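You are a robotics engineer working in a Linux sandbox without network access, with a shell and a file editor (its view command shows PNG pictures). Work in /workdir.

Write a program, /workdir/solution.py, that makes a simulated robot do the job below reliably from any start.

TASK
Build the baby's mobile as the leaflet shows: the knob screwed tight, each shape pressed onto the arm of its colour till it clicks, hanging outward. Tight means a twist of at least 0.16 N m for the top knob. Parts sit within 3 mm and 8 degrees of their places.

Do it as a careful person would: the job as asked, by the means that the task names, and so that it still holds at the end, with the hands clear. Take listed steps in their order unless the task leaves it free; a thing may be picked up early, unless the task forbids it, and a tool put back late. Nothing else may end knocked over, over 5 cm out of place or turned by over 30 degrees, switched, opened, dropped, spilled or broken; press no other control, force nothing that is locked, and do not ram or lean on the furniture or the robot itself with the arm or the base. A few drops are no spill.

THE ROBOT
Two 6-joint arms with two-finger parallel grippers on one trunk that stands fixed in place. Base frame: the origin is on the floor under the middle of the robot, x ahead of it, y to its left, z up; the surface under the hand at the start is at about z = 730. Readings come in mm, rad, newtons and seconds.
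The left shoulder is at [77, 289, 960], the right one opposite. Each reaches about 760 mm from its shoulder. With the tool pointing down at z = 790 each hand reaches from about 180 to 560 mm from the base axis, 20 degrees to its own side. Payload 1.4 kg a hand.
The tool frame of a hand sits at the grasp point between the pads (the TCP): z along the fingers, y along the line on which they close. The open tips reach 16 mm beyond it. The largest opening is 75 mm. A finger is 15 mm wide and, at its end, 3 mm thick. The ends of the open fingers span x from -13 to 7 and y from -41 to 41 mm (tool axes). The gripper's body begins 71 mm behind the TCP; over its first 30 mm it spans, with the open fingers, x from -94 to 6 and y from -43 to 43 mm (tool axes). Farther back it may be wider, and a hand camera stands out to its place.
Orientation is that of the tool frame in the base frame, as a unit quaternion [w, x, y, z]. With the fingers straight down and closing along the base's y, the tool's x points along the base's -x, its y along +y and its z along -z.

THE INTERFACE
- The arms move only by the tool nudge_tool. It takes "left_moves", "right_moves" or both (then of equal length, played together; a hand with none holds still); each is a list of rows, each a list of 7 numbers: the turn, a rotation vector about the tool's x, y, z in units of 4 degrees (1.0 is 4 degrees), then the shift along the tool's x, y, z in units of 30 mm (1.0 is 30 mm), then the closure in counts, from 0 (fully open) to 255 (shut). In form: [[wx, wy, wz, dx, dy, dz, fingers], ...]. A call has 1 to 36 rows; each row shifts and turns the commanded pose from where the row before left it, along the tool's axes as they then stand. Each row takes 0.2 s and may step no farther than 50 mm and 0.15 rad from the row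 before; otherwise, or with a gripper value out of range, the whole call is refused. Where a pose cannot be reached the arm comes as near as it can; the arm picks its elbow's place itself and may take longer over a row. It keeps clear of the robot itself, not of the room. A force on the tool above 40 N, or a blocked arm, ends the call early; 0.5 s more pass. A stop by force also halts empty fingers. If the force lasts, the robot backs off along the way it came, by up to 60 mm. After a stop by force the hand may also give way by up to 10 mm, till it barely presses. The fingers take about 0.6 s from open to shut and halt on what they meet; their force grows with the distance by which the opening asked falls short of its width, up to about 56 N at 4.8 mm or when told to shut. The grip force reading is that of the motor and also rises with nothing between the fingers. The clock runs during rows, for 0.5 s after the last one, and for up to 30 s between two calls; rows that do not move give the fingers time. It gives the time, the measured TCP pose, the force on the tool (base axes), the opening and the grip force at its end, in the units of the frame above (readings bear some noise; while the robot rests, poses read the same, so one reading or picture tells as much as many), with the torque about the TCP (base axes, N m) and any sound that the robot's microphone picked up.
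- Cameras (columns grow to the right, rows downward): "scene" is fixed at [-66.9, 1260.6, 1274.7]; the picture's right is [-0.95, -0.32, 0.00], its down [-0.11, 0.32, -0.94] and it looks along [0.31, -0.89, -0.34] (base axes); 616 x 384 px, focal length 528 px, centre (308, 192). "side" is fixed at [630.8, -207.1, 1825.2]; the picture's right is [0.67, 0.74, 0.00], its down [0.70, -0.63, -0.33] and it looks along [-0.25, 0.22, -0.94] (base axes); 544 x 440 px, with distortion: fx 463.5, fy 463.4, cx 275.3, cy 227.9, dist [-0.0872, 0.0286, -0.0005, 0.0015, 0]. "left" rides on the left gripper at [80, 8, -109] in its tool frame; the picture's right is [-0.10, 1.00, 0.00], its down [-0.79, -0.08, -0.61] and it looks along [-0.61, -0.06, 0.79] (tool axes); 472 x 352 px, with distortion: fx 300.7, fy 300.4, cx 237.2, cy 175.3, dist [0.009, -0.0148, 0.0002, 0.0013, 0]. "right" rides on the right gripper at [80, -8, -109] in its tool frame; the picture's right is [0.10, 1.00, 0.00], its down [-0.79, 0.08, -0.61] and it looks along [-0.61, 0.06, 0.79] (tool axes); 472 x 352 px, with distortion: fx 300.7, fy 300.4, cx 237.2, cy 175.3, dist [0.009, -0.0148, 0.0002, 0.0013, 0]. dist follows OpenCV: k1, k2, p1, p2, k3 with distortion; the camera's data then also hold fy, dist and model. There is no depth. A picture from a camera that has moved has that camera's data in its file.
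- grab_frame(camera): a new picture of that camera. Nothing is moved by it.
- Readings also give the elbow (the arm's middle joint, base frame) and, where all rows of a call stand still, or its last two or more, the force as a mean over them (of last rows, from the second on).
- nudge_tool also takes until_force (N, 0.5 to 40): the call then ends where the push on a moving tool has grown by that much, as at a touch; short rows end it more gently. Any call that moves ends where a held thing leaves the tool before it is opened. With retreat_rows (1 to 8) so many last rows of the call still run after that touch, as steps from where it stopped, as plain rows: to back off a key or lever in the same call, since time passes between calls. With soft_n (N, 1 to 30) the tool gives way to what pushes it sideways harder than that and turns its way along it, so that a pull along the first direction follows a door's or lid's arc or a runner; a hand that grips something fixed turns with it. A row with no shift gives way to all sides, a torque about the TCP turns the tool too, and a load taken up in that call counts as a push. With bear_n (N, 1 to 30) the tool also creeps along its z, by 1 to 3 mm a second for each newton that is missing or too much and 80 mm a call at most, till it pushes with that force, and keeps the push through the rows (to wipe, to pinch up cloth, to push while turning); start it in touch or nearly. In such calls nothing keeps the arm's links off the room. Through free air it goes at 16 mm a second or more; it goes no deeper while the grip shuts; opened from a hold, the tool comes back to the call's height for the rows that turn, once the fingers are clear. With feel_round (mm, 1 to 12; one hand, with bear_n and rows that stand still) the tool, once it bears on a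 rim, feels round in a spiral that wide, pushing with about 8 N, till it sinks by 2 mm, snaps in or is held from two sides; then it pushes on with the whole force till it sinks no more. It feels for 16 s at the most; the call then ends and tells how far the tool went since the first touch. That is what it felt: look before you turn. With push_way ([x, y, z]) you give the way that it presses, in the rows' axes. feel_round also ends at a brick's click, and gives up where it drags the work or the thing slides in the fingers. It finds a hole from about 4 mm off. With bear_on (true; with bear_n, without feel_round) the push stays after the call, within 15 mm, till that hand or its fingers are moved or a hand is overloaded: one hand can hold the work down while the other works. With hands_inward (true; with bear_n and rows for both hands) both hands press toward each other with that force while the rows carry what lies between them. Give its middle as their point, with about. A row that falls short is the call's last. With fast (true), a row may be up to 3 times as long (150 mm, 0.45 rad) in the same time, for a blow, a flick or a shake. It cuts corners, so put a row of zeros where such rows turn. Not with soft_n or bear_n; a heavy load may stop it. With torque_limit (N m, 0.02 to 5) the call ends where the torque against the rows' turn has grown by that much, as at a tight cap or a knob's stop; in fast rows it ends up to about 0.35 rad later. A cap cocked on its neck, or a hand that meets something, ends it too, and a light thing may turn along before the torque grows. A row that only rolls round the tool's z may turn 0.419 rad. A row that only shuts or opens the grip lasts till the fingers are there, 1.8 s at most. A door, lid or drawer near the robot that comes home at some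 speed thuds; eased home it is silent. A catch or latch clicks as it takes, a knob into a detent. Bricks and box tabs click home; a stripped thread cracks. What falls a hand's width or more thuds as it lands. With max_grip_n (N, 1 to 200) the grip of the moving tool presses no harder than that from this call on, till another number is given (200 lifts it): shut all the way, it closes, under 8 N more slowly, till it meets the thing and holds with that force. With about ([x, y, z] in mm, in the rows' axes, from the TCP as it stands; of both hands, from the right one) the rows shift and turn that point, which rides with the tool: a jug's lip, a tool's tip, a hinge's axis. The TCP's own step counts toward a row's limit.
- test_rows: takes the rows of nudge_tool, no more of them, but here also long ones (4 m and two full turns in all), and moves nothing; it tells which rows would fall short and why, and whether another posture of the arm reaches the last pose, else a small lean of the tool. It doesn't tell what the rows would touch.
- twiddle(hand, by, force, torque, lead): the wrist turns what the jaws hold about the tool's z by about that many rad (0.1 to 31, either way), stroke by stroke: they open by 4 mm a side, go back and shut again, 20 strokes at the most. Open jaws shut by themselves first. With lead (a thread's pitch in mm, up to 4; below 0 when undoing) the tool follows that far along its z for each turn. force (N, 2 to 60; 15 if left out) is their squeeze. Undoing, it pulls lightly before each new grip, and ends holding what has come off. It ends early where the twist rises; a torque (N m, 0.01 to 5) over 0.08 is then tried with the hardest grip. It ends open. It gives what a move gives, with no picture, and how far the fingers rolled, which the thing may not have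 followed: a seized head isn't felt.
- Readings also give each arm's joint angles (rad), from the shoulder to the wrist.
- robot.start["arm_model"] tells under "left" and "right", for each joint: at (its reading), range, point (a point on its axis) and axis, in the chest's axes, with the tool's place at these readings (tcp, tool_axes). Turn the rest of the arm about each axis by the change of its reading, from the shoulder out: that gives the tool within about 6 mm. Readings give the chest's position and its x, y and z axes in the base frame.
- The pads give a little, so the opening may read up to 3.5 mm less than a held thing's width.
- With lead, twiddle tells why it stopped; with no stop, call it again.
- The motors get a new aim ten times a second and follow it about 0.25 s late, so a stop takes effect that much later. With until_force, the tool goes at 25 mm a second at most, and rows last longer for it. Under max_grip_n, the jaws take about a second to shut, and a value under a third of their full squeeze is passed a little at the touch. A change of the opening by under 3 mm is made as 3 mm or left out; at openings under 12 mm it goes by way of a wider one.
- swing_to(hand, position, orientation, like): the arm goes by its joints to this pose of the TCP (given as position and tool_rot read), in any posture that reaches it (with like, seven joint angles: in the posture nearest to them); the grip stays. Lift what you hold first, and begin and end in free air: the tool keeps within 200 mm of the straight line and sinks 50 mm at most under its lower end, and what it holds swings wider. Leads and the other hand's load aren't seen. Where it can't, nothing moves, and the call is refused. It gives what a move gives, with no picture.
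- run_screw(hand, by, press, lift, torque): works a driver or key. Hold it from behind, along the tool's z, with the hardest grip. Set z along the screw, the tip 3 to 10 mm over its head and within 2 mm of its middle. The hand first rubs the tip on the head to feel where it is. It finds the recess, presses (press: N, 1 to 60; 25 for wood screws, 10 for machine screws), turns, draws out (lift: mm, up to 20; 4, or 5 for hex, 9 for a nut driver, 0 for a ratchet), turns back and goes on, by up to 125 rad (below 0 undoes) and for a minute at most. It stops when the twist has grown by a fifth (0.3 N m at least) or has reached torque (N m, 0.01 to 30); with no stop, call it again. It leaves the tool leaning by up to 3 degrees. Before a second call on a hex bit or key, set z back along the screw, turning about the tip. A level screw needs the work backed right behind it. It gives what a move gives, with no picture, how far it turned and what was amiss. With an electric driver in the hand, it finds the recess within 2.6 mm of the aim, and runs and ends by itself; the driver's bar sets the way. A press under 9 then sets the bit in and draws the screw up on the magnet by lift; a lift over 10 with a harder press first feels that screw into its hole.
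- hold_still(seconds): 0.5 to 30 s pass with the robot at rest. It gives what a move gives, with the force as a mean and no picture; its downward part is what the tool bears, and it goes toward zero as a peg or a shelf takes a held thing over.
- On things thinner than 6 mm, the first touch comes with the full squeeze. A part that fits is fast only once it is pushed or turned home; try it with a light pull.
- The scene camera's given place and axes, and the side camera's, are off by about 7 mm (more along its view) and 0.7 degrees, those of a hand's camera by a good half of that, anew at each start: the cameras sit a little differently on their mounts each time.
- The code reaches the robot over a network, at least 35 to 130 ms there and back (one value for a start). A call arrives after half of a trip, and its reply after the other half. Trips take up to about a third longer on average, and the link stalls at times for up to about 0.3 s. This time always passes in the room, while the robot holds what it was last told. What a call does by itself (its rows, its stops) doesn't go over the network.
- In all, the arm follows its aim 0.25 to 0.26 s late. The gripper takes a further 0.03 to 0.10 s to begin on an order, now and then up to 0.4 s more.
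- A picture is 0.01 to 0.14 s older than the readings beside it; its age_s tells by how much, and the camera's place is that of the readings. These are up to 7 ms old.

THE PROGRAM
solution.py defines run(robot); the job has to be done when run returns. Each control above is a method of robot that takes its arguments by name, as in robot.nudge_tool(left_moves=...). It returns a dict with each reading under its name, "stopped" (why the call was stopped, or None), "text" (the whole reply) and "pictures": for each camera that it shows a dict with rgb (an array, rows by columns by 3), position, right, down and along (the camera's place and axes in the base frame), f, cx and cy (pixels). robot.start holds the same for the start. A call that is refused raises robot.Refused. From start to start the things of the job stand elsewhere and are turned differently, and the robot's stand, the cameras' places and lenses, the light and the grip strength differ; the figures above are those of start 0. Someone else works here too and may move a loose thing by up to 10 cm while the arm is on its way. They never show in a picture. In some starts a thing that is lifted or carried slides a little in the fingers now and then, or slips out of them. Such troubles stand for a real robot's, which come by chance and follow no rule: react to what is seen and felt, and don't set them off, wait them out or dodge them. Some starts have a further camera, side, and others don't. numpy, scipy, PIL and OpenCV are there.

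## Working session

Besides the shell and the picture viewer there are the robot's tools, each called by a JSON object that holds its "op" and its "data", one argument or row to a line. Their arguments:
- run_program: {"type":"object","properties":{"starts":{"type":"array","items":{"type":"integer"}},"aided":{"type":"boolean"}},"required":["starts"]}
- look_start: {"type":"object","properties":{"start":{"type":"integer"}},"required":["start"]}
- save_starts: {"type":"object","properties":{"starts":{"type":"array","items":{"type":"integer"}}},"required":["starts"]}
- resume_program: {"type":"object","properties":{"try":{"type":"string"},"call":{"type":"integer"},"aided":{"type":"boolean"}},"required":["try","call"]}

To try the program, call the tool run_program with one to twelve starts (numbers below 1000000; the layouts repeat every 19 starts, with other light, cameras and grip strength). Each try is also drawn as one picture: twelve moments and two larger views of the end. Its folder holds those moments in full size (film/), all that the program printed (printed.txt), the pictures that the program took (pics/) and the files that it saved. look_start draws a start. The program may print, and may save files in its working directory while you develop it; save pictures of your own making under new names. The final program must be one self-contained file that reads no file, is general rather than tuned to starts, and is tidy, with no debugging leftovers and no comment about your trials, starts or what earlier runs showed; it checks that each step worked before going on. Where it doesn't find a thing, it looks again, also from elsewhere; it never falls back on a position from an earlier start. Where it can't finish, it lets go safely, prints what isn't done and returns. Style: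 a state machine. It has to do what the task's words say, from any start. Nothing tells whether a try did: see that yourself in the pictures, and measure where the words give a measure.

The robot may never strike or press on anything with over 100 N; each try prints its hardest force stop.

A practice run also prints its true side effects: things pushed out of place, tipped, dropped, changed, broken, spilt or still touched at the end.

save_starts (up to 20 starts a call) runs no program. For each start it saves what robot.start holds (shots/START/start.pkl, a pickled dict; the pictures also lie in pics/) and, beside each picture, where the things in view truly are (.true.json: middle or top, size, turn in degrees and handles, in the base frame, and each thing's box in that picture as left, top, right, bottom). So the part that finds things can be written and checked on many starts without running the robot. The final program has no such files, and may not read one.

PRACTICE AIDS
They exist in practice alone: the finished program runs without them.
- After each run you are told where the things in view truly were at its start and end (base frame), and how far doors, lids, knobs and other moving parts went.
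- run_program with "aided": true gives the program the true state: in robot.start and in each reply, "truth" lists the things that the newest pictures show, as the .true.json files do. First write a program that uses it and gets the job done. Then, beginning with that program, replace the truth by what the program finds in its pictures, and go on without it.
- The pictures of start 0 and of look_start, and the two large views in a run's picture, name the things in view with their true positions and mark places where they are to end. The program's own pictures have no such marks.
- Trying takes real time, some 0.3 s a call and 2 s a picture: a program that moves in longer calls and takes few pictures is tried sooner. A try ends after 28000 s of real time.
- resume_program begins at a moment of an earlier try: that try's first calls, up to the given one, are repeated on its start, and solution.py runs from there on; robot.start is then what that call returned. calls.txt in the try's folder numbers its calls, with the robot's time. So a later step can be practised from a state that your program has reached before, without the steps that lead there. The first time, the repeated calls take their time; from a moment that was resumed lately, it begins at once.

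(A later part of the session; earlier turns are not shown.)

{"op": "resume_program", "data": {
  "try": "runs/033_start1",
  "call": 531,
  "aided": true
}}

```text
start 1: the program ran to its end; ended at 1268 s after 199 calls; force stops 0; side effects: wm sun is still touched; picture: runs/037_start1/film.png
truly, at the start (base frame, mm): weighted foot middle [438.0, 8.0, 760.0], turned -85.0 degrees; mobile mast middle [317.0, 2.0, 749.0], turned 95.0 degrees; hub disc middle [568.0, 239.0, 743.0], turned -95.0 degrees; yellow and blue arm middle [470.0, 290.0, 748.0], turned -91.0 degrees; pink and teal arm middle [340.0, 292.0, 748.0], turned -91.0 degrees; orange and purple arm middle [405.0, 291.0, 748.0], turned 89.0 degrees; top knob middle [573.0, 16.0, 751.0], turned 159.0 degrees; yellow hanging star middle [577.0, -229.0, 741.0], turned -11.0 degrees; blue hanging cloud middle [373.0, -383.0, 799.0], turned -1.0 degrees; pink hanging heart middle [286.0, -241.0, 744.0], turned -174.0 degrees; teal hanging fish middle [503.0, -385.0, 800.0], turned -1.0 degrees; orange hanging sun middle [338.0, -460.0, 740.0], turned 141.0 degrees; purple hanging moon middle [445.0, -276.0, 755.0], turned -27.0 degrees; green project board middle [417.0, 1.0, 782.0], turned -91.0 degrees
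truly, at the end (base frame, mm): weighted foot middle [321.0, 16.0, 760.0], turned -174.0 degrees; mobile mast middle [317.0, 17.0, 856.0], turned 6.0 degrees; hub disc middle [314.0, 17.0, 915.0], turned 125.0 degrees; yellow and blue arm middle [314.0, 17.0, 929.0], turned 65.0 degrees; pink and teal arm middle [313.0, 17.0, 939.0], turned 124.0 degrees; orange and purple arm middle [313.0, 17.0, 949.0], turned -176.0 degrees; top knob middle [312.0, 17.0, 961.0], turned 45.0 degrees; yellow hanging star middle [577.0, -229.0, 741.0], turned -11.0 degrees; blue hanging cloud middle [228.0, -31.0, 752.0], turned 179.0 degrees; pink hanging heart middle [286.0, -241.0, 744.0], turned -174.0 degrees; teal hanging fish middle [503.0, -385.0, 800.0], turned -1.0 degrees; orange hanging sun middle [151.0, 17.0, 977.0], turned -128.0 degrees; purple hanging moon middle [445.0, -275.0, 755.0], turned -33.0 degrees; green project board middle [417.0, 2.0, 782.0], turned -91.0 degrees
[583 988s] click_on (cloud): it doesn't click
[634 1060s] click_on (cloud): it doesn't click
[672 1143s] click_on (cloud): out of the right hand's reach
[708 1211s] click_on (cloud): it doesn't show in the hand as it should
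[730 1268s] carry (sun): the right hand was stopped: row 22 (row 22: the arm would meet the robot's body; short by 4.0 mm and 0.017 rad)
calls 730 clock 1268 real 825 cpu 54
```

```bash
cd /workdir; cat lg; ./lg 037_start1 '' 200 | grep -v settle | head -120
```

```text
#!/bin/bash
# lg RUN [from-pattern] [width]
cut -c1-${3:-170} /workdir/runs/$1*/log.txt | grep -v 'look#' | sed 's/np.float64//g; s/array//g; s/  */ /g' | sed -n "/${2:-.}/,\$p"
[531 0s] == PICK cloud real 0 cpu 0 right cost 0.7 w 18 seat lean 15/10
[539 929s] near grasp [ 0.21 0.05 -0.48]
[539 929s] near grasp [ 0.21 0.05 -0.48]
[539 929s] near grasp [ 0.21 0.05 -0.48]
[539 929s] at grasp [ 0.21 0.05 -0.48] [-0.6 -0.1 1.9]
[540 931s] gripped 16.9 18.0
[542 933s] lifted 16.8 [-0.43 -0.19 -1.04 -0.09 -1.7 0.7 ]
[542 933s] == CARRY cloud real 14 cpu 1
[545 948s] == CLICK_ON cloud real 33 cpu 4
[546 950s] vantage [ 1.23 -0.46 1.97 0.94 1.89 1.29]
[552 960s] fit [-0.58 0.56 16.72 0.22 0.12 -0.18] 0.11 [ 0.9 -0.2 0.2] mast [307.15 45.09] [0.16 0.05]
[556 965s] fit [-0.42 -0.28 12.24 0.12 0.08 -0.26] 0.11 [2.3 1.6 0.4] mast [307.01 45.08] [0.17 0.06]
[557 967s] peck 0 [ 0.08 -0.23 2.57 -0.91 -1.59 -0.47] [-3.1 -2.2 -0.6]
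[559 967s] fit [ 0.13 -0.63 3.24 -0.8 -1.5 -0.59] 0.12 [-3.1 -2.2 -0.6] mast [306.92 44.94] [0.2 0.11]
[560 970s] press 4 False ('foot', [302, 49, 760], -153.0, 0) ('mast', [302, 48, 856], 22.0, 0)
[562 970s] fit [-0. -0.59 2.21 -0.5 -1.38 -0.4 ] 0.12 [3.11 2.71 2.82] mast [306.8 45.32] [ 0.02 -0.32]
[563 972s] press 7 False ('foot', [302, 49, 760], -153.0, 0) ('mast', [302, 47, 856], 23.0, 1)
[565 972s] fit [-0.24 -0.45 1.88 -0.17 -1.49 -0.89] 0.12 [1.58 1.25 4.47] mast [306.86 45.56] [-0.13 -0.94]
[566 974s] press 10 False ('foot', [302, 49, 760], -153.0, 0) ('mast', [301, 45, 856], 25.0, 2)
[568 974s] fit [-0.34 -0.4 1.44 0.09 -2.32 -1.8 ] 0.12 [2.51 1.65 6.77] mast [306.75 45.95] [-0.46 -2.08]
[569 978s] press 13 False ('foot', [302, 49, 760], -154.0, 0) ('mast', [301, 44, 856], 26.0, 3)
[571 978s] fit [-0.35 -0.34 0.91 0.5 -2.66 -1.2 ] 0.13 [1.88 1.01 9.19] mast [306.92 46.87] [-0.35 -3.34]
[572 980s] press 16 False ('foot', [302, 49, 760], -154.0, 0) ('mast', [302, 43, 856], 26.0, 4)
[574 980s] fit [-0.36 -0.27 0.67 0.56 -1.8 -0.65] 0.13 [ 1.08 0.06 13.33] mast [306.93 47.49] [ 0.06 -4.36]
[575 983s] press 19 False ('foot', [302, 48, 761], -153.0, 1) ('mast', [302, 41, 857], 27.0, 5)
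[577 983s] fit [-0.27 -0.46 0.69 0.58 -2.65 -0.57] 0.13 [-0.01 -0.75 17.18] mast [306.72 48.02] [ 0.19 -5.58]
[578 985s] press 23 False ('foot', [302, 48, 763], -153.0, 3) ('mast', [303, 36, 859], 27.0, 7)
[580 985s] fit [-0.19 -1.84 0.64 1.21 -4.2 -0.47] 0.30 [-0.79 -3.47 21.22] mast [306.77 46.57] [ 0.84 -7.6 ]
[581 988s] press 27 False ('foot', [303, 46, 767], -154.0, 6) ('mast', [303, 29, 862], 26.0, 11)
[583 988s] fit [ 3. -6.65 1.44 1.02 -5.57 -1.77] 1.30 [-0.43 -5.28 22.76] mast [309.15 45.84] [ 1.37 -11.03]
[583 988s] click_on (cloud): it doesn't click
[583 988s] == RECOVER cloud real 150 cpu 11
[587 994s] == CHOOSE cloud real 167 cpu 12
[587 994s] == CARRY cloud real 167 cpu 12
[590 1002s] == CLICK_ON cloud real 176 cpu 13
[590 1002s] vantage [ 0.47 -0.13 1.91 0.88 0.87 -0.01]
[595 1010s] fit [ 2.45 -1.91 18.93 -5.43 -11.61 16.45] 5.11 [1.4 0.4 0.1] mast [303.65 43.8 ] [ 1.31 -10.41]
[599 1019s] fit [ 30.65 6.05 -4.91 2.49 21.3 -18.54] 0.33 [0.2 0.1 0.1] mast [305.35 47.05] [-0.02 0. ]
[601 1026s] vantage [ 1.65 -0.04 1.93 0.92 2.59 1.14]
[604 1033s] fit [-0.44 7.71 13.92 0.14 -0.27 4.14] 0.13 [1.6 0.83 1.11] mast [305.59 46.88] [ 0.12 -0.12]
[607 1036s] fit [ 0.28 -0.46 13.02 -0.01 0.01 0.58] 0.12 [1.6 1.6 2.2] mast [305.66 46.65] [ 0.13 -0.03]
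[608 1038s] peck 0 [ 0.5 -0.72 1.93 -1.16 -1.4 0.44] [-2.3 -4.2 -0.4]
[610 1038s] fit [ 0.39 -0.67 2.69 -1.21 -1.44 0.45] 0.12 [-2.3 -4.2 -0.4] mast [305.59 46.84] [ 0.13 -0.16]
[611 1041s] press 4 False ('foot', [301, 49, 760], -152.0, 0) ('mast', [300, 48, 856], 24.0, 1)
[613 1041s] fit [-0.01 -0.53 2.27 -0.53 -1.51 -0.14] 0.12 [2.56 0.95 3.62] mast [305.54 47.09] [-0.21 -0.69]
[614 1043s] press 7 False ('foot', [301, 49, 760], -152.0, 0) ('mast', [300, 47, 856], 25.0, 1)
[616 1043s] fit [-0.07 -0.47 1.9 -0.08 -1.74 -0.67] 0.12 [2.92 1.23 5.77] mast [305.62 47.77] [-0.52 -1.5 ]
[617 1046s] press 10 False ('foot', [301, 49, 760], -152.0, 0) ('mast', [299, 45, 856], 27.0, 3)
[619 1046s] fit [-0.05 -0.32 1.59 0.24 -2.57 -1.79] 0.12 [2.89 1.29 7.59] mast [305.68 48.7 ] [-0.82 -2.87]
[620 1049s] press 13 False ('foot', [301, 49, 760], -152.0, 0) ('mast', [300, 44, 856], 28.0, 3)
[622 1049s] fit [ 0.09 -0.43 1.39 1.03 -2.34 -1.61] 0.12 [ 2.13 0.24 11.08] mast [305.65 49.76] [-0.52 -4.04]
[623 1052s] press 16 False ('foot', [301, 49, 760], -152.0, 0) ('mast', [300, 43, 856], 28.0, 4)
[625 1052s] fit [ 0.25 -0.49 1.36 1.47 -1.93 -0.9 ] 0.13 [ 0.82 -0.29 14.64] mast [305.53 51.11] [-0.02 -5. ]
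[626 1054s] press 19 False ('foot', [301, 49, 760], -152.0, 0) ('mast', [301, 42, 857], 28.0, 4)
[628 1054s] fit [ 0.5 -0.5 1.57 1.13 -2.05 -0.82] 0.13 [-1.96 -3.1 17.51] mast [305.25 51.64] [ 0.47 -5.84]
[629 1056s] press 23 False ('foot', [301, 48, 763], -152.0, 3) ('mast', [301, 37, 859], 28.0, 7)
[631 1056s] fit [ 0.51 -1.05 0.67 0.93 -5.16 -0.98] 0.39 [-1.41 -4.75 21.78] mast [305.64 52.34] [ 0.47 -8.53]
[632 1060s] press 27 False ('foot', [301, 46, 767], -152.0, 7) ('mast', [301, 28, 862], 28.0, 11)
[634 1060s] fit [-2.51 -0.77 -3.81 -1.53 -5.62 5.16] 2.79 [ 0.1 -5.45 22.36] mast [311.6 45.62] [ 1.3 -11.44]
[634 1060s] click_on (cloud): it doesn't click
[634 1060s] == RECOVER cloud real 318 cpu 24
[638 1066s] == CHOOSE cloud real 338 cpu 25
[638 1066s] == CARRY cloud real 338 cpu 25
[641 1075s] == CLICK_ON cloud real 348 cpu 26
[641 1075s] vantage [ 0.94 -0.34 1.82 1.01 1.49 1.48]
[647 1087s] fit [13.57 -2.92 16.86 -2.21 2.91 -2.99] 1.71 [1.4 1.3 0.6] mast [309.58 72.01] [-2.2 -7.35]
[651 1093s] fit [ 20.69 -11.54 0.4 1.45 5.97 -6.09] 1.70 [-3. -2.8 -2. ] mast [305.78 54.27] [-0.8 -0.79]
[655 1105s] vantage [ 0.84 -0.45 1.82 1.09 1.48 -0.64]
[658 1110s] fit [21.69 -6.29 6.24 1.3 2.18 -0.76] 1.09 [ 0.83 -3.78 1.87] mast [306.38 57.94] [0.12 3.51]
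[662 1120s] vantage [ 1.56 -0.16 1.9 1.06 2.46 1.79]
[665 1126s] fit [18.84 -2.04 -5.6 -2.92 7.79 -0.14] 1.71 [ 1.8 -3.69 5.46] mast [309.08 67.68] [-0.6 5.3]
[669 1137s] vantage [ 1.09 -0.93 2.15 1.01 1.8 -0.96]
[672 1143s] fit [ 19.08 -15.08 2.25 0.4 2.45 -5.84] 15.70 [ 0.9 -3.28 2.82] mast [306.9 79.93] [-0.22 8.23]
[672 1143s] click_on (cloud): out of the right hand's reach
[672 1143s] == RECOVER cloud real 607 cpu 35
[676 1148s] == CHOOSE cloud real 628 cpu 36
[676 1148s] == CARRY cloud real 628 cpu 36
[678 1154s] == LAY cloud real 644 cpu 37 right cost 0.6 w 18 [ 421. -121.] lean 6/2
[682 1162s] down [ 0.31 -4.13 2.54 -0.02 0.01 0. ] [ 6.5 -8.3 32.3]
[685 1165s] == CHOOSE cloud real 693 cpu 37
[685 1165s] == LOCATE cloud real 693 cpu 37
[688 1169s] == CHOOSE cloud real 696 cpu 38
[688 1169s] == LOCATE heart real 696 cpu 38
[690 1172s] == CHOOSE heart real 699 cpu 38
[690 1172s] == PICK cloud real 706 cpu 45 right cost 0.6 w 18 seat lean 11/68
[697 1189s] near grasp [1.03 0.28 0.08]
[697 1189s] near grasp [1.03 0.28 0.08]
[697 1189s] near grasp [1.03 0.28 0.08]
[697 1189s] at grasp [1.03 0.28 0.08] [-2.7 -2.3 1.3]
[698 1191s] gripped 16.9 18.0
[700 1192s] lifted 16.9 [-0.96 0.07 -0.14 1.16 -0.64 0.65]
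[700 1192s] == CARRY cloud real 726 cpu 46
[702 1200s] == CLICK_ON cloud real 740 cpu 47
[702 1200s] vantage [ 0.97 -0.51 2.08 0.78 1.76 0.97]
[708 1211s] click_on (cloud): it doesn't show in the hand as it should
[708 1211s] == RECOVER cloud real 768 cpu 49
[711 1215s] nudge_tool heard: thud
[713 1218s] == CHOOSE cloud real 774 cpu 50
[713 1218s] == LOCATE cloud real 774 cpu 50
[717 1233s] == CHOOSE cloud real 784 cpu 50
[717 1233s] == PICK sun real 784 cpu 51 right cost 1.8 w 18 seat lean 10/71
[724 1248s] near grasp [ 0.17 0.65 -1.98]
[725 1249s] near grasp [-0.52 0.26 -0.49]
[725 1249s] near grasp [-0.52 0.26 -0.49]
[725 1249s] at grasp [-0.52 0.26 -0.49] [-0.6 -0.5 4.6]
[726 1250s] gripped 16.9 18.0
[728 1252s] lifted 16.9 [-0.86 -0.3 -0.65 -1.09 0.06 -1.06]
[728 1252s] == CARRY sun real 800 cpu 52
[730 1268s] nudge_tool right hand out of reach, approached as far as the arm can: row 22 (row 22: the arm would meet the robot's body; short by 4.0 mm and 0.017 rad)
[730 1268s] carry (sun): the right hand was stopped: row 22 (row 22: the arm would meet the robot's body; short by 4.0 mm and 0.017 rad)
[730 1268s] leaflet [-22 -2 1]; foot [-16 48 9]; mast [-17 65 7]; disc [-16 72 7]; knob [-15 78 7]; yellow/blue arm [-16 74 6]; pink/teal arm [-16 76 6]; orange/purple arm [-17 7
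```

```bash
cd /workdir; cat dev/show.py; cat dev/dbg.py; ls runs | tail -32; grep -n "look#" runs/037_start1/log.txt | sed -n 8,30p | cut -c1-200
```

```text
# show.py RUN cols scale "n1,n2" [crop] [raw|lab] : pictures with the outlines after study
P=pics_of(sys.argv[1]);cols=int(sys.argv[2]);sc=float(sys.argv[3]);ns=list(P) if sys.argv[4]=='all' else [int(x) for x in sys.argv[4].split(',')]
crop=eval(sys.argv[5]) if len(sys.argv)>5 else None;mode=sys.argv[6] if len(sys.argv)>6 else ''
ims=[]
for n in ns:
    s=sight_of(P[min(k for k in P if k>=n)])
    if 'board' in s.world and mode!='raw' and mode!='pre': s.study()
    c=crop
    if isinstance(crop,tuple) and isinstance(crop[0],str):
        u=s.picture.pixels(carried(s.world.relative(s.camera,crop[0]),np.array(crop[2] if len(crop)>2 else MODELS[crop[0]].middle,float)));u=np.clip(u,crop[1],np.array([472,282])-crop[1]).round();c=(*(u-crop[1]),*(u+crop[1]))
    im=overlay(s,sc,crop=c,dots=mode!='raw');cv2.putText(im,f'{n} {s.side}',(4,14),0,.5,(255,255,255),1);ims.append(im)
    if mode=='lab': ims.append(cv2.resize(PAL[s.picture.labels[:282]],None,fx=sc,fy=sc,interpolation=0))
    if mode=='both': ims.append(overlay(s,sc,crop=c,dots=False))
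mont(ims,'v/a.png',cols)
import sys,glob
sys.path.insert(0,'/workdir')
from mont import mont
class _D: n=0;clock=0;lines=[];truth={}
DEV=_D()
def log(*a): print(*a)
def overlay(s,scale=2,names=None,crop=None,dots=True):
    im=cv2.resize((255*s.picture.rgb[:LAST_ROW+20,:,::-1].clip(0,1)**.8).astype(np.uint8),None,fx=scale,fy=scale,interpolation=cv2.INTER_CUBIC)
    for n in (names or s.world.things()) if dots else []:
        if n not in s.world: continue
        T=s.world.relative(s.camera,n);o=s.picture.outline(MODELS[n],T,s.screens(n,T))
        if len(o.points)==0: continue
        for u,k in zip(s.picture.pixels(carried(T,o.points)),o.outer):
            cv2.circle(im,tuple(np.round((u+.5)*scale-.5).astype(int).tolist()),1 if scale>2.5 else 0,((255,0,255) if k else (255,255,0)) if n in s.matches else (0,0,255),-1)
    if crop: im=im[int(crop[1]*scale):int(crop[3]*scale),int(crop[0]*scale):int(crop[2]*scale)]
    return im
PAL=np.array([(0,0,0),(0,90,0),(110,170,210),(255,255,255),(180,160,255),(0,0,255),(0,130,255),(0,255,255),(170,200,0),(255,80,0),(200,0,150),(128,128,128)],np.uint8)
def middle_of(w,n): return carried(w.pose(n),MODELS[n].middle)
def rundir(r): return sorted(glob.glob(f'/workdir/runs/{r}*'))[0]
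def pics_of(r):
    f=open(rundir(r)+'/pics.pkl','rb');out={}
    while True:
        try: e=pickle.load(f)
        except EOFError: return out
        out[e[0]]=e
def sight_of(e,world=None):
    w=loads(e[2])
    if world is not None:
        for s in SIDES: world.read(s,w.joints[s],w.opening[s])
        w=world
    DEV.truth=e[5]
    if not hasattr(w,'balance'): w.balance=dict.fromkeys(SIDES,np.ones(3,np.float32))
    return Sight(w,e[1],dict(e[3],rgb=cv2.imdecode(e[4],1)))
def job_of(r,n):
    c=pickle.load(open(rundir(r)+'/cks.pkl','rb'));return loads(c[max(k for k in c if k<=n)])
026_start0
027_start0
028_start0
029_start0
030_start0
031_start1
031_start10
031_start2
031_start4
031_start5
031_start6
031_start8
031_start9
032_start30
032_start31
032_start32
032_start33
032_start34
032_start35
032_start36
032_start37
033_start0
033_start1
033_start2
033_start4
034_start1
034_start2
035_start1
035_start2
035_start3
036_start1
037_start1
24:[555 965s] look#555 right 0.2s board:1.00/3 cloud:0.85/0 foot:0.94/0 yellow:0.87/1 pink:0.84/3 orange:0.93/1 knob:1.00/0
25:[556 965s] look#556 left 0.3s board:0.96/3 foot:0.92/3 disc:1.00/0 yellow:0.93/0 mast:0.92/0 pink:0.93/0 orange:0.91/0 knob:0.94/0 moon:0.85/0 cloud:0.88/2 fish:0.87/3 leaflet:0.94/1
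28:[558 967s] look#558 right 0.2s board:0.99/1 foot:0.97/2 cloud:0.86/0 yellow:0.93/0 pink:0.88/2 orange:0.92/2
29:[559 967s] look#559 left 0.3s board:0.92/0 foot:0.91/1 moon:0.85/0 fish:0.87/1 leaflet:1.00/1 yellow:0.94/1 disc:1.00/0 pink:0.95/2 orange:0.94/0 knob:0.97/0 mast:0.95/0 cloud:0.82/1
32:[561 970s] look#561 right 0.2s board:1.00/2 foot:0.95/1 cloud:0.86/0 yellow:0.92/0 pink:0.87/2 orange:0.93/0
33:[562 970s] look#562 left 0.3s board:0.95/0 foot:0.87/1 moon:0.87/0 fish:0.85/1 leaflet:0.98/0 yellow:0.98/3 disc:1.00/0 pink:0.95/0 orange:0.95/0 knob:1.00/0 mast:0.93/0 cloud:0.86/1
36:[564 972s] look#564 right 0.2s board:1.00/1 foot:0.94/0 cloud:0.84/0 yellow:0.88/0 pink:0.90/1 orange:0.92/1
37:[565 972s] look#565 left 0.4s board:0.94/0 foot:0.89/1 moon:0.84/0 fish:0.85/0 leaflet:0.98/0 yellow:0.94/1 disc:1.00/0 pink:0.94/0 orange:0.94/0 knob:0.97/0 mast:0.91/0 cloud:0.87/0
40:[567 974s] look#567 right 0.2s board:0.97/5 foot:0.95/2 cloud:0.84/0 yellow:0.96/1 pink:0.86/3 orange:0.85/1
41:[568 974s] look#568 left 0.4s board:0.97/0 foot:0.87/1 moon:0.86/0 fish:0.82/0 leaflet:1.00/0 yellow:0.94/4 disc:1.00/0 pink:0.97/0 orange:0.95/0 knob:0.92/0 mast:0.92/4 cloud:0.88/0
44:[570 978s] look#570 right 0.2s board:0.98/1 foot:0.90/0 cloud:0.86/0 yellow:0.86/1 pink:0.91/4 orange:0.90/3
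45:[571 978s] look#571 left 0.3s board:0.94/0 foot:0.90/1 moon:0.82/0 fish:0.84/1 leaflet:1.00/0 yellow:0.90/13 pink:0.95/8 orange:0.93/0 knob:0.97/1 mast:0.93/3 cloud:0.87/1
48:[573 980s] look#573 right 0.2s board:1.00/2 foot:0.89/1 cloud:0.81/0 yellow:0.87/1 pink:0.90/5 orange:0.94/2
49:[574 980s] look#574 left 0.3s board:0.98/0 foot:0.90/1 moon:0.92/0 yellow:0.93/10 disc:1.00/0 pink:0.95/2 fish:0.92/0 orange:0.95/0 knob:0.95/1 leaflet:0.96/0 mast:0.70/10 cloud:0.88/0
52:[576 983s] look#576 right 0.2s board:1.00/3 foot:0.95/1 cloud:0.87/0 yellow:0.88/2 pink:0.88/3 orange:0.92/0
53:[577 983s] look#577 left 0.3s board:0.97/0 foot:0.89/0 moon:0.91/0 fish:0.91/0 leaflet:0.94/0 yellow:0.86/19 disc:1.00/0 pink:0.95/1 orange:0.94/1 knob:0.86/1 mast:0.63/12 cloud:0.92/1
56:[579 985s] look#579 right 0.2s board:0.98/4 foot:0.64/4 cloud:0.86/0 yellow:0.84/3 pink:0.81/11 orange:0.83/9
57:[580 985s] look#580 left 0.4s board:0.97/0 foot:0.70/0 moon:0.92/0 fish:0.90/0 leaflet:0.95/0 yellow:0.91/5 pink:0.94/3 orange:0.87/6 knob:0.80/2 mast:0.81/23 cloud:0.91/5
60:[582 988s] look#582 right 0.2s board:0.93/0 foot:0.75/2 cloud:0.84/0 yellow:0.97/1 pink:0.78/10
61:[583 988s] look#583 left 0.4s board:0.95/2 moon:0.91/0 fish:0.90/1 leaflet:0.92/2 cloud:0.78/3 pink:0.91/2 orange:0.88/10 yellow:0.90/11 knob:0.90/2 disc:1.00/3 foot:0.72/17 mast:0.94/16
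65:[585 991s] look#585 right 0.3s board:0.91/7 cloud:0.83/0 foot:0.72/3 orange:0.87/14 yellow:0.97/2 pink:0.81/1
66:[587 994s] look#587 right 0.5s board:1.00/24 cloud:0.81/0 foot:0.92/5 | MISS pink/teal arm s0.46 f0.00 c0.99 x1 L321 sh0.34 | MISS knob s0.48 f0.56 c0.57 x0 L73 sh0.52 | MISS orange/purple arm s0.4
69:[590 1002s] look#590 right 0.5s board:0.90/0 cloud:0.83/0 foot:0.93/3 | MISS pink/teal arm s0.44 f0.00 c1.00 x8 L310 sh0.33 | MISS orange/purple arm s0.49 f0.22 c0.79 x10 L318 sh0.38 | MISS knob s0
```

```bash
cd /workdir; ls runs/029*; cat runs/029*/log.txt | grep -v look# | cut -c1-220 | tail -40
```

```text
calls.pkl
calls.txt
cks.pkl
film
film.png
log.txt
pics
pics.pkl
printed.txt
solution.py
[486 728s] down [ 0.59 -0.1   3.64 -0.07  0.11 -0.18] [4.14 2.63 1.58] ('cloud', [403.0, -45.0, 906.0], 125.0, 2, [866.0, 946.0]) ([340.0, 46.0, 928.0], 126.0, 0, [919.0, 938.0]) ([340.0, 46.0, 760.0], 71.0, 0, [739.0, 7
[489 730s] down [-1.35  0.14  3.22  0.04  0.06  0.38] [-1.06 -1.11 -0.88] ('cloud', [404.0, -45.0, 906.0], 125.0, 2, [866.0, 946.0]) ([339.0, 46.0, 928.0], 126.0, 0, [919.0, 938.0]) ([340.0, 46.0, 760.0], 71.0, 0, [739.0
[492 732s] down [-0.42  0.13  2.42 -0.04 -0.01 -0.19] [2.65 1.3  1.17] ('cloud', [403.0, -45.0, 906.0], 125.0, 2, [865.0, 946.0]) ([339.0, 46.0, 928.0], 126.0, 0, [919.0, 938.0]) ([340.0, 46.0, 760.0], 71.0, 0, [739.0, 7
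[495 734s] down [ 0.96  0.84  1.02  0.14 -0.09 -0.06] [5.08 2.96 3.2 ] ('cloud', [405.0, -46.0, 904.0], 125.0, 2, [864.0, 944.0]) ([340.0, 45.0, 928.0], 126.0, 0, [918.0, 939.0]) ([340.0, 46.0, 760.0], 71.0, 0, [739.0, 7
[498 736s] down [ 1.3   1.66  0.01  0.52 -0.37  0.19] [1.98 0.72 2.43] ('cloud', [407.0, -46.0, 903.0], 125.0, 2, [863.0, 943.0]) ([341.0, 44.0, 928.0], 127.0, 1, [917.0, 940.0]) ([340.0, 46.0, 760.0], 71.0, 0, [739.0, 7
[501 739s] down [ 1.38  1.66 -1.47  0.46 -0.36 -0.06] [-3.41 -4.5   1.94] ('cloud', [407.0, -46.0, 902.0], 125.0, 2, [863.0, 942.0]) ([341.0, 43.0, 928.0], 127.0, 1, [917.0, 940.0]) ([340.0, 46.0, 760.0], 71.0, 0, [739.0
[504 741s] down [ 1.58  0.76 -1.76  0.32 -0.37 -0.26] [ 4.14 -0.39  7.54] ('cloud', [407.0, -47.0, 902.0], 125.0, 2, [862.0, 942.0]) ([340.0, 43.0, 928.0], 127.0, 1, [916.0, 940.0]) ([339.0, 46.0, 760.0], 71.0, 0, [739.0
[507 744s] down [ 4.75  3.06 -4.21  0.49 -1.03 -0.43] [-0.34 -1.94  6.3 ] ('cloud', [410.0, -49.0, 900.0], 125.0, 2, [860.0, 940.0]) ([341.0, 40.0, 929.0], 129.0, 2, [914.0, 943.0]) ([339.0, 46.0, 760.0], 71.0, 0, [739.0
[510 746s] down [ 5.09  3.86 -4.81  0.53 -1.14 -0.44] [ 1.06 -1.56  8.13] ('cloud', [412.0, -49.0, 900.0], 125.0, 2, [860.0, 940.0]) ([342.0, 39.0, 929.0], 129.0, 3, [914.0, 943.0]) ([339.0, 46.0, 760.0], 71.0, 0, [739.0
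[511 747s]    nudge_tool heard: snap
[513 748s] down [ 6.12  4.33 -7.    0.95 -1.24 -0.42] [ 1.57 -1.02  7.75] ('cloud', [412.0, -47.0, 897.0], 124.0, 2, [857.0, 937.0]) ([343.0, 40.0, 928.0], 129.0, 3, [912.0, 944.0]) ([339.0, 46.0, 760.0], 71.0, 0, [739.0
[516 750s] down [ 6.62  4.54 -8.21  0.98 -1.34 -0.43] [ 3.89 -0.82 11.23] ('cloud', [413.0, -47.0, 896.0], 124.0, 3, [856.0, 935.0]) ([343.0, 39.0, 928.0], 129.0, 4, [911.0, 945.0]) ([339.0, 46.0, 760.0], 71.0, 0, [739.0
[519 752s] down [  7.53   4.56 -10.07   0.82  -1.53  -0.35] [-1.36 -4.36 11.5 ] ('cloud', [413.0, -47.0, 895.0], 124.0, 4, [855.0, 935.0]) ([344.0, 38.0, 928.0], 129.0, 4, [910.0, 946.0]) ([339.0, 46.0, 760.0], 71.0, 0, 
[522 754s] down [  7.92   4.72 -10.98   0.95  -1.48  -0.27] [ 3.07 -2.45 15.81] ('cloud', [413.0, -48.0, 894.0], 124.0, 4, [854.0, 934.0]) ([344.0, 38.0, 928.0], 129.0, 5, [909.0, 947.0]) ([339.0, 46.0, 760.0], 71.0, 0, 
[525 757s] down [  9.02   4.45 -13.52   1.31  -1.85  -0.34] [ 3.72 -2.72 20.6 ] ('cloud', [414.0, -48.0, 892.0], 124.0, 5, [852.0, 933.0]) ([345.0, 37.0, 928.0], 129.0, 5, [908.0, 948.0]) ([339.0, 46.0, 760.0], 71.0, 0, 
[525 757s] foot [1 0 0]; mast [-3  5  0]; disc [-5  8  0]; knob [-7 12  0]; yellow/blue arm [-5 10  0]; pink/teal arm [-6 11  0]; orange/purple arm [-7 12  0]; cloud [-2 -3 -3]; fish [-2  0  0]; moon [-3  0  0]; star [-1
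```

```bash
cd /workdir; dev/r.sh dev/show.py 037_start1 3 6 "558,570,576,559,571,577" "('cloud',42,(0,0,0))" raw; python3 - <<'EOF'
import pickle
C=pickle.load(open('/workdir/runs/037_start1/calls.pkl','rb'))
for n,name,kw,o in C:
    if name=='grab_frame' and 554<n<584 and kw['camera']=='left':
        T={t['name']:t for t in o.get('truth',[])}
        print(n,[(k[:6],T[k]['centre'],T[k]['yaw'],T[k]['tilt']) for k in ('blue hanging cloud','yellow and blue arm') if k in T])
print(T['blue hanging cloud'])
print([ (k,v) for k,v in C[30][3].items() if k!='truth'])
EOF
```

```text
556 [('blue h', [286.0, -61.0, 915.0], 81.0, 1), ('yellow', [303.0, 49.0, 929.0], 82.0, 0)]
559 [('blue h', [285.0, -63.0, 906.0], 81.0, 3), ('yellow', [302.0, 49.0, 928.0], 82.0, 0)]
562 [('blue h', [285.0, -63.0, 905.0], 82.0, 2), ('yellow', [302.0, 48.0, 928.0], 82.0, 1)]
565 [('blue h', [286.0, -65.0, 903.0], 82.0, 1), ('yellow', [301.0, 46.0, 928.0], 83.0, 1)]
568 [('blue h', [289.0, -68.0, 900.0], 82.0, 1), ('yellow', [300.0, 43.0, 928.0], 84.0, 3)]
571 [('blue h', [291.0, -71.0, 897.0], 84.0, 1), ('yellow', [301.0, 40.0, 928.0], 85.0, 4)]
574 [('blue h', [293.0, -72.0, 895.0], 85.0, 3), ('yellow', [302.0, 38.0, 928.0], 86.0, 5)]
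577 [('blue h', [294.0, -75.0, 893.0], 85.0, 3), ('yellow', [302.0, 35.0, 929.0], 86.0, 6)]
580 [('blue h', [294.0, -82.0, 890.0], 85.0, 4), ('yellow', [303.0, 27.0, 930.0], 86.0, 9)]
583 [('blue h', [294.0, -92.0, 885.0], 85.0, 6), ('yellow', [304.0, 15.0, 932.0], 86.0, 13)]
{'name': 'blue hanging cloud', 'centre': [294.0, -92.0, 885.0], 'size': [32.0, 56.0, 78.0], 'yaw': 85.0, 'tilt': 6, 'foot_top_z': [843.0, 927.0]}
[('stopped', None), ('text', 'taken'), ('taken', '')]
```

View /workdir/v/a.png

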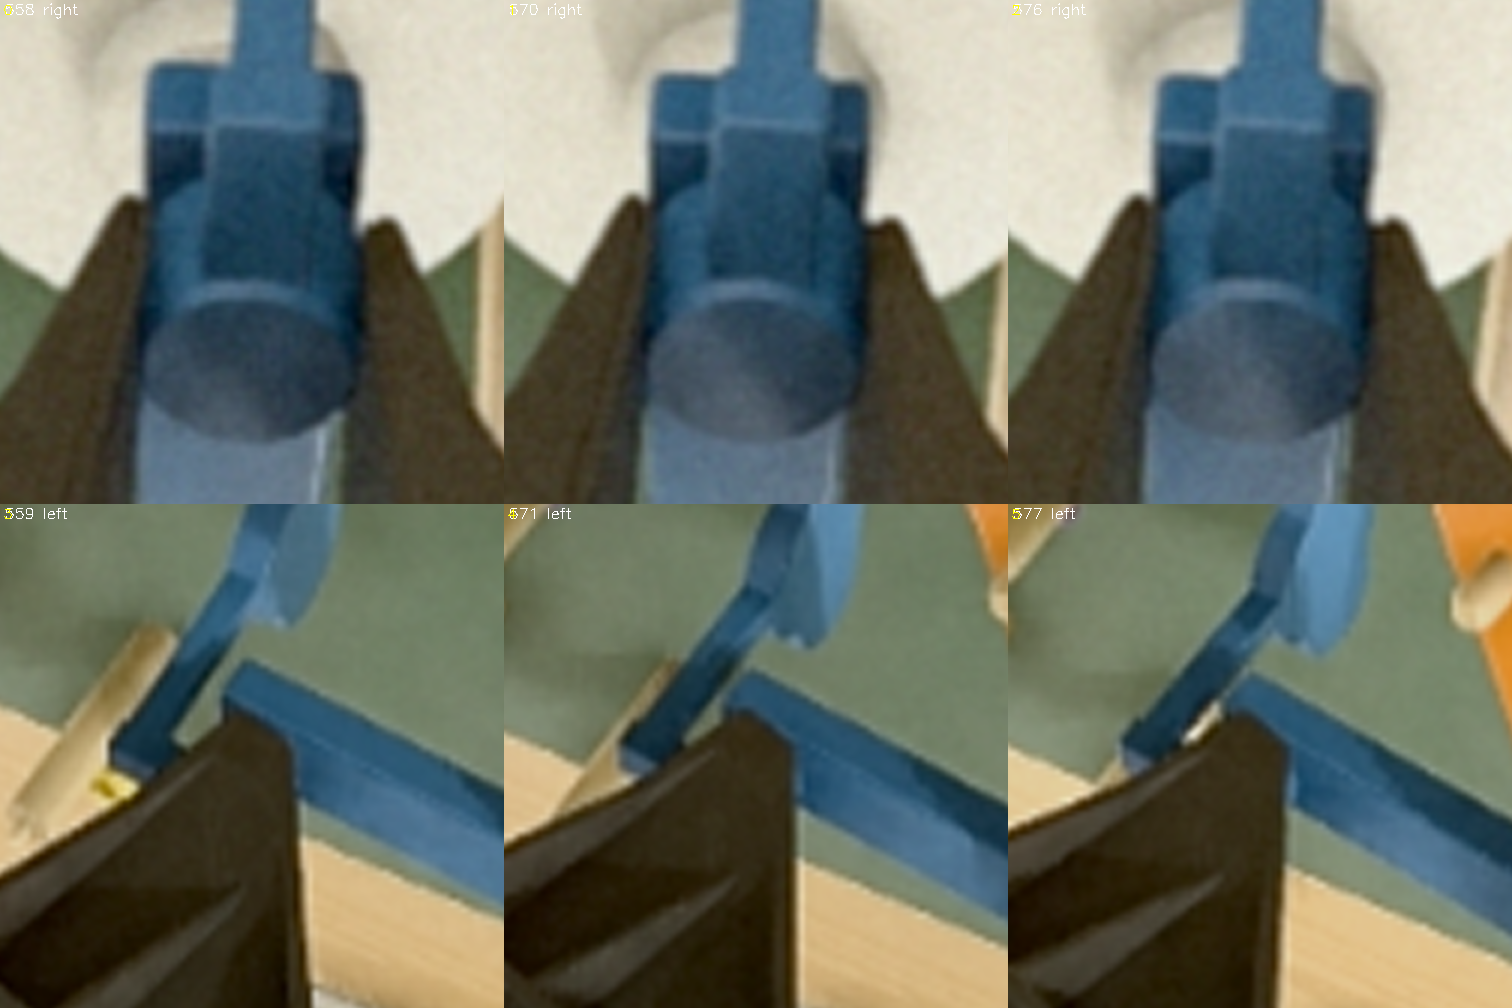

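View /workdir/runs/037_start1/film.png

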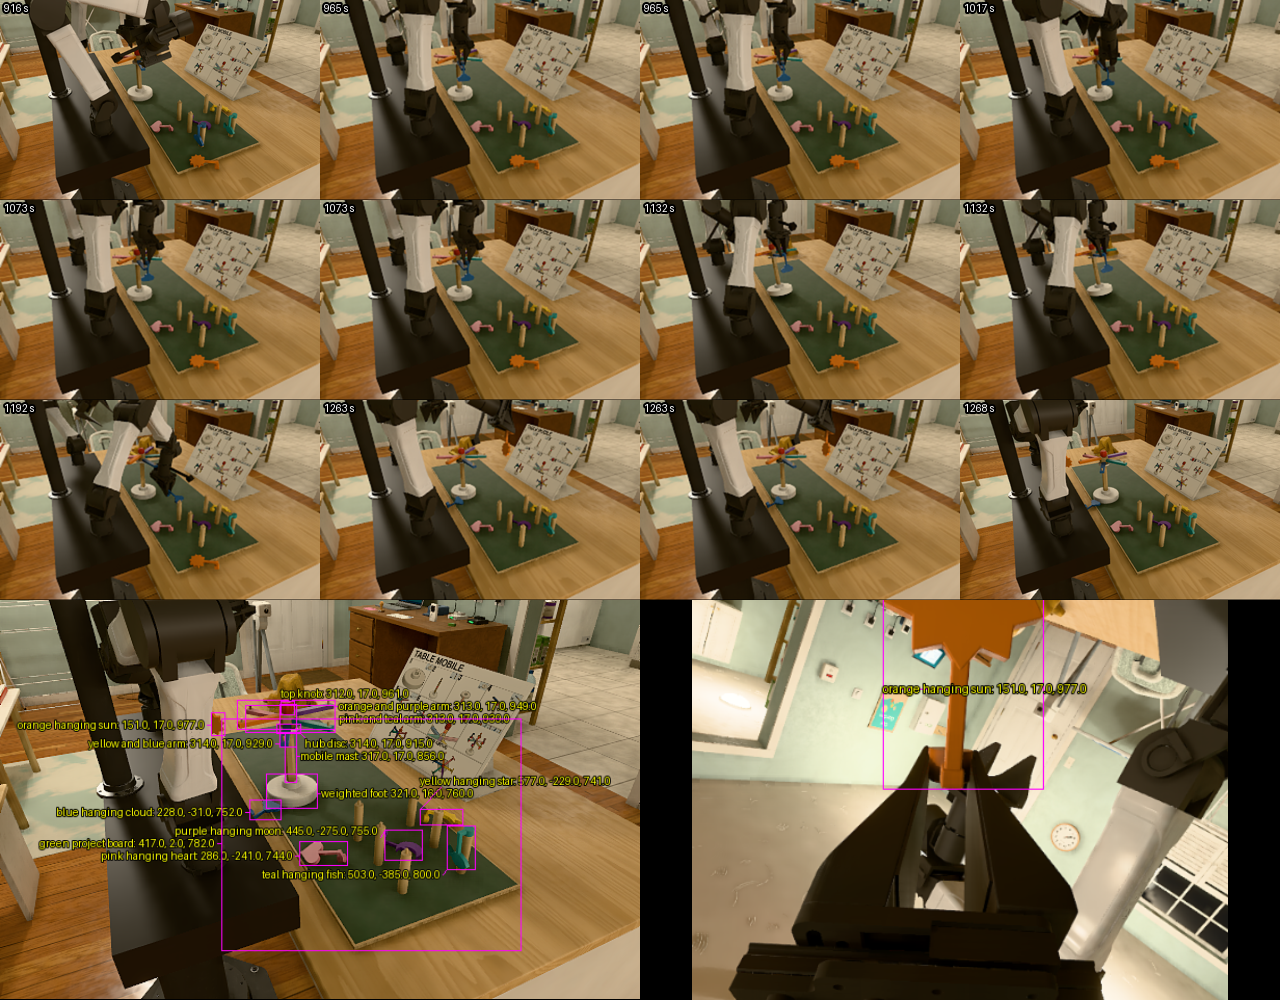

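```bash
cd /workdir; cat > dev/b2.py <<'EOF'
import glob,re
for f in sorted(glob.glob('runs/03*/calls.pkl')):
    for n,name,kw,o in pickle.load(open(f,'rb')):
        for k in o:
            if 'out of reach' in k and 'body' in str(o[k]):
                side=k.split()[0];w,x,y,z=o[side+'_tool_rot'];T=frame(o[side+'_position'],Rotation.from_quat([x,y,z,w]).as_matrix())
                q=arm_joints(side,T);P=arm_chain(side,q)[0]
                print(f[5:16],n,side,str(o[k])[:110],'\n   tcp',T[:3,3],'z',T[:3,2],'x',T[:3,0],'q',q,'elbow',P[2],'wrist',P[3],P[4])
EOF
dev/r.sh dev/b2.py; grep -l test_rows runs/*/calls.txt | head
```

```text
033_start2/ 734 right row 3 (row 3: the arm would meet the robot's body; short by 7.0 mm and 0.07 rad) 
   tcp [151.   -3.7 909.2] z [ 0.49 -0.01 -0.87] x [ 0.86 -0.17  0.48] q [ 1.66  0.25  2.01  0.95  2.07 -1.29] elbow [  52.45 -216.06 1216.06] wrist [  32.08   10.65 1107.37] [  32.5     5.97 1033.52]
033_start2/ 740 right row 3 (row 3: the arm would meet the robot's body; short by 10.0 mm and 0.122 rad) 
   tcp [153.4 -17.8 918.4] z [ 0.5   0.03 -0.86] x [ 0.84 -0.23  0.49] q [ 1.67  0.16  2.08  0.92  2.1  -1.24] elbow [  54.06 -237.77 1220.55] wrist [  32.29   -9.91 1114.57] [  32.47  -11.82 1040.6 ]
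037_start1/ 730 right row 22 (row 22: the arm would meet the robot's body; short by 4.0 mm and 0.017 rad) 
   tcp [ 123.4   30.5 1031.3] z [ 0.66  0.7  -0.27] x [ 0.05 -0.4  -0.92] q [ 1.78 -0.37  2.41 -0.02  2.48  0.06] elbow [  75.57 -374.16 1206.02] wrist [  25.1  -133.74 1148.74] [  11.44  -68.65 1116.3 ]
```

```bash
cd /workdir; cat > dev/x4.py <<'EOF'
EXP_AT=lambda j:True
def experiment(job):
    R=job.cell.robot
    for side,sg in SIDES.items():
        h=job.hands[side];h.other.travel(PARKED,polite=True)
        for z in (930,1050):
          for az in (0,30,60,90):
            # tool pointing down, camera away from the pole; wrist axis moves toward (-30,0)
            u=np.array([np.cos(az*DEGREE),sg*np.sin(az*DEGREE),0])
            turn=np.stack([u,np.cross(-UP,u),-UP],1)
            poses=[frame(np.array([-30,0,z])+u*(d+44),turn) for d in range(160,-1,-5)]
            ok=[leeway(arm_joints(side,p)) for p in poses]
            rows=[];c=h.command
            for p in poses:
                s=between(c,p);rows.append([*(s[3:]/(4*DEGREE)).tolist(),*(s[:3]/30).tolist(),0]);c=p
            try: o=R.r.test_rows(**{side+'_moves':rows});t=o['text']
            except Exception as e: t=str(e)
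            log(side,z,az,'leeway',min(ok).round(2),t[:330].replace('\n',' '))
EOF
./mk.py dev/x4.py
python3 - <<'EOF'
from PIL import Image
im=Image.open('/workdir/start0/pics/000_scene.png');a=im.crop((200,0,616,300)).resize((1040,750));b=Image.open('/workdir/start0/pics/000_side.png').resize((927,750))
c=Image.new('RGB',(1967,750));c.paste(a,(0,0));c.paste(b,(1040,0));c.resize((1500,572)).save('/workdir/v/b.png')
EOF
```

```text
(no output)
```

{"op": "run_program", "data": {
  "starts": [1],
  "aided": true
}}

```text
start 1: the program ran to its end; ended at 9 s after 18 calls; force stops 0; side effects: none; picture: runs/038_start1/film.png
truly, at the start (base frame, mm): weighted foot middle [438.0, 8.0, 760.0], turned -85.0 degrees; mobile mast middle [317.0, 2.0, 749.0], turned 95.0 degrees; hub disc middle [568.0, 239.0, 743.0], turned -95.0 degrees; yellow and blue arm middle [470.0, 290.0, 748.0], turned -91.0 degrees; pink and teal arm middle [340.0, 292.0, 748.0], turned -91.0 degrees; orange and purple arm middle [405.0, 291.0, 748.0], turned 89.0 degrees; top knob middle [573.0, 16.0, 751.0], turned 159.0 degrees; yellow hanging star middle [577.0, -229.0, 741.0], turned -11.0 degrees; blue hanging cloud middle [373.0, -383.0, 799.0], turned -1.0 degrees; pink hanging heart middle [286.0, -241.0, 744.0], turned -174.0 degrees; teal hanging fish middle [503.0, -385.0, 800.0], turned -1.0 degrees; orange hanging sun middle [338.0, -460.0, 740.0], turned 141.0 degrees; purple hanging moon middle [445.0, -276.0, 755.0], turned -27.0 degrees; green project board middle [417.0, 1.0, 782.0], turned -91.0 degrees
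truly, at the end (base frame, mm): weighted foot middle [438.0, 8.0, 760.0], turned -85.0 degrees; mobile mast middle [317.0, 2.0, 749.0], turned 95.0 degrees; hub disc middle [568.0, 239.0, 743.0], turned -95.0 degrees; yellow and blue arm middle [470.0, 290.0, 748.0], turned -91.0 degrees; pink and teal arm middle [340.0, 292.0, 748.0], turned -91.0 degrees; orange and purple arm middle [405.0, 291.0, 748.0], turned 89.0 degrees; top knob middle [573.0, 16.0, 751.0], turned 159.0 degrees; yellow hanging star middle [577.0, -229.0, 741.0], turned -11.0 degrees; blue hanging cloud middle [373.0, -383.0, 799.0], turned -1.0 degrees; pink hanging heart middle [286.0, -241.0, 744.0], turned -174.0 degrees; teal hanging fish middle [503.0, -385.0, 800.0], turned -1.0 degrees; orange hanging sun middle [338.0, -460.0, 740.0], turned 141.0 degrees; purple hanging moon middle [445.0, -276.0, 755.0], turned -27.0 degrees
calls 2 clock 8 real 7 cpu 0
```

```bash
cd /workdir; ./lg 038 '' 330
```

```text
[1 3s] left 930 0 leeway 0.14 left hand would fall short: row 21, 22, 23, 24, 25, 26, 27, 28, 29, 30, 31, 32, 33 (row 21: the arm would meet the robot's body; short by 4.0 mm and 0.0 rad; no clear posture reaches the last pose from here)
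[1 3s] left 930 30 leeway 0.14 left hand would fall short: row 21, 22, 23, 24, 25, 26, 27, 28, 29, 30, 31, 32, 33 (row 21: the arm would meet the robot's body; short by 7.0 mm and 0.0 rad; no clear posture reaches the last pose from here)
[1 3s] left 930 60 leeway 0.14 left hand would fall short: row 12, 13, 14, 15, 16, 17, 18, 19, 20, 21, 22, 23, 24, 25, 26, 27, 28, 29, 30, 31, 32, 33 (row 12: the arm would meet the robot's body; short by 6.0 mm and 0.0 rad; no clear posture reaches the last pose from here)
[1 3s] left 930 90 leeway -0.14 left hand would fall short: row 9, 10, 11, 12, 13, 14, 15, 16, 17, 18, 19, 20, 21, 22, 23, 24, 25, 26, 27, 28, 29, 30, 31, 32, 33 (row 9: the arm would meet the robot's body; short by 6.0 mm and 0.0 rad; no clear posture reaches the last pose from here)
[1 3s] left 1050 0 leeway -0.08 left hand would fall short: row 1, 2, 3, 4, 5, 6, 7, 8, 9, 10, 11, 12, 13, 14, 15, 16, 17, 18, 19, 20, 21, 22, 23, 24, 25, 26, 27, 28, 29, 30, 31, 32, 33 (row 1: joint 4 at its end (1 is at the shoulder); short by 47.0 mm and 0.75 rad; no clear posture reaches the last pose from here)
[1 3s] left 1050 30 leeway -0.08 left hand would fall short: row 1, 2, 3, 4, 5, 6, 7, 8, 9, 10, 11, 12, 13, 14, 15, 16, 17, 18, 19, 20, 21, 22, 23, 24, 25, 26, 27, 28, 29, 30, 31, 32, 33 (row 1: joint 4 at its end (1 is at the shoulder); short by 33.0 mm and 0.436 rad; no clear posture reaches the last pose from here)
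[1 3s] left 1050 60 leeway -0.14 left hand would fall short: row 1, 2, 3, 4, 5, 6, 7, 8, 9, 10, 11, 12, 13, 14, 15, 16, 17, 18, 19, 20, 21, 22, 23, 24, 25, 26, 27, 28, 29, 30, 31, 32, 33 (row 1: joint 4 at its end (1 is at the shoulder); short by 72.0 mm and 0.541 rad; no clear posture reaches the last pose from here)
[1 3s] left 1050 90 leeway -0.14 left hand would fall short: row 1, 2, 3, 4, 5, 6, 7, 8, 9, 10, 11, 12, 13, 14, 15, 16, 17, 18, 19, 20, 21, 22, 23, 24, 25, 26, 27, 28, 29, 30, 31, 32, 33 (row 1: joint 4 at its end (1 is at the shoulder); short by 127.0 mm and 0.506 rad; no clear posture reaches the last pose from here)
[2 8s] right 930 0 leeway 0.14 right hand would fall short: row 1, 2, 3, 4, 5, 6, 7, 8, 9, 10, 11, 12, 13, 14, 15, 16, 17, 18, 19, 20, 21, 22, 23, 24, 25, 26, 27, 28, 29, 30, 31, 32, 33 (row 1: joint 6 at its end (1 is at the shoulder); short by 215.0 mm and 1.484 rad; no clear posture reaches the last pose from here)
[2 8s] right 930 30 leeway 0.14 right hand would fall short: row 21, 22, 23, 24, 25, 26, 27, 28, 29, 30, 31, 32, 33 (row 21: the arm would meet the robot's body; short by 7.0 mm and 0.0 rad; no clear posture reaches the last pose from here)
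[2 8s] right 930 60 leeway 0.14 right hand would fall short: row 12, 13, 14, 15, 16, 17, 18, 19, 20, 21, 22, 23, 24, 25, 26, 27, 28, 29, 30, 31, 32, 33 (row 12: the arm would meet the robot's body; short by 6.0 mm and 0.0 rad; no clear posture reaches the last pose from here)
[2 8s] right 930 90 leeway -0.14 right hand would fall short: row 1, 2, 3, 4, 5, 6, 7, 8, 9, 10, 11, 12, 13, 14, 15, 16, 17, 18, 19, 20, 21, 22, 23, 24, 25, 26, 27, 28, 29, 30, 31, 32, 33 (row 1: joint 4 at its end (1 is at the shoulder); short by 211.0 mm and 1.134 rad; no clear posture reaches the last pose from here)
[2 8s] right 1050 0 leeway -0.08 right hand would fall short: row 1, 2, 3, 4, 5, 6, 7, 8, 9, 10, 11, 12, 13, 14, 15, 16, 17, 18, 19, 20, 21, 22, 23, 24, 25, 26, 27, 28, 29, 30, 31, 32, 33 (row 1: joint 4 at its end (1 is at the shoulder); short by 331.0 mm and 2.409 rad; no clear posture reaches the last pose from here)
[2 8s] right 1050 30 leeway -0.08 right hand would fall short: row 1, 2, 3, 4, 5, 6, 7, 8, 9, 10, 11, 12, 13, 14, 15, 16, 17, 18, 19, 20, 21, 22, 23, 24, 25, 26, 27, 28, 29, 30, 31, 32, 33 (row 1: joint 4 at its end (1 is at the shoulder); short by 232.0 mm and 2.321 rad; no clear posture reaches the last pose from here)
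[2 8s] right 1050 60 leeway -0.14 right hand would fall short: row 1, 2, 3, 4, 5, 6, 7, 8, 9, 10, 11, 12, 13, 14, 15, 16, 17, 18, 19, 20, 21, 22, 23, 24, 25, 26, 27, 28, 29, 30, 31, 32, 33 (row 1: joint 4 at its end (1 is at the shoulder); short by 231.0 mm and 2.059 rad; no clear posture reaches the last pose from here)
[2 8s] right 1050 90 leeway -0.14 right hand would fall short: row 1, 2, 3, 4, 5, 6, 7, 8, 9, 10, 11, 12, 13, 14, 15, 16, 17, 18, 19, 20, 21, 22, 23, 24, 25, 26, 27, 28, 29, 30, 31, 32, 33 (row 1: joint 4 at its end (1 is at the shoulder); short by 302.0 mm and 1.71 rad; no clear posture reaches the last pose from here)
[2 8s] 
```

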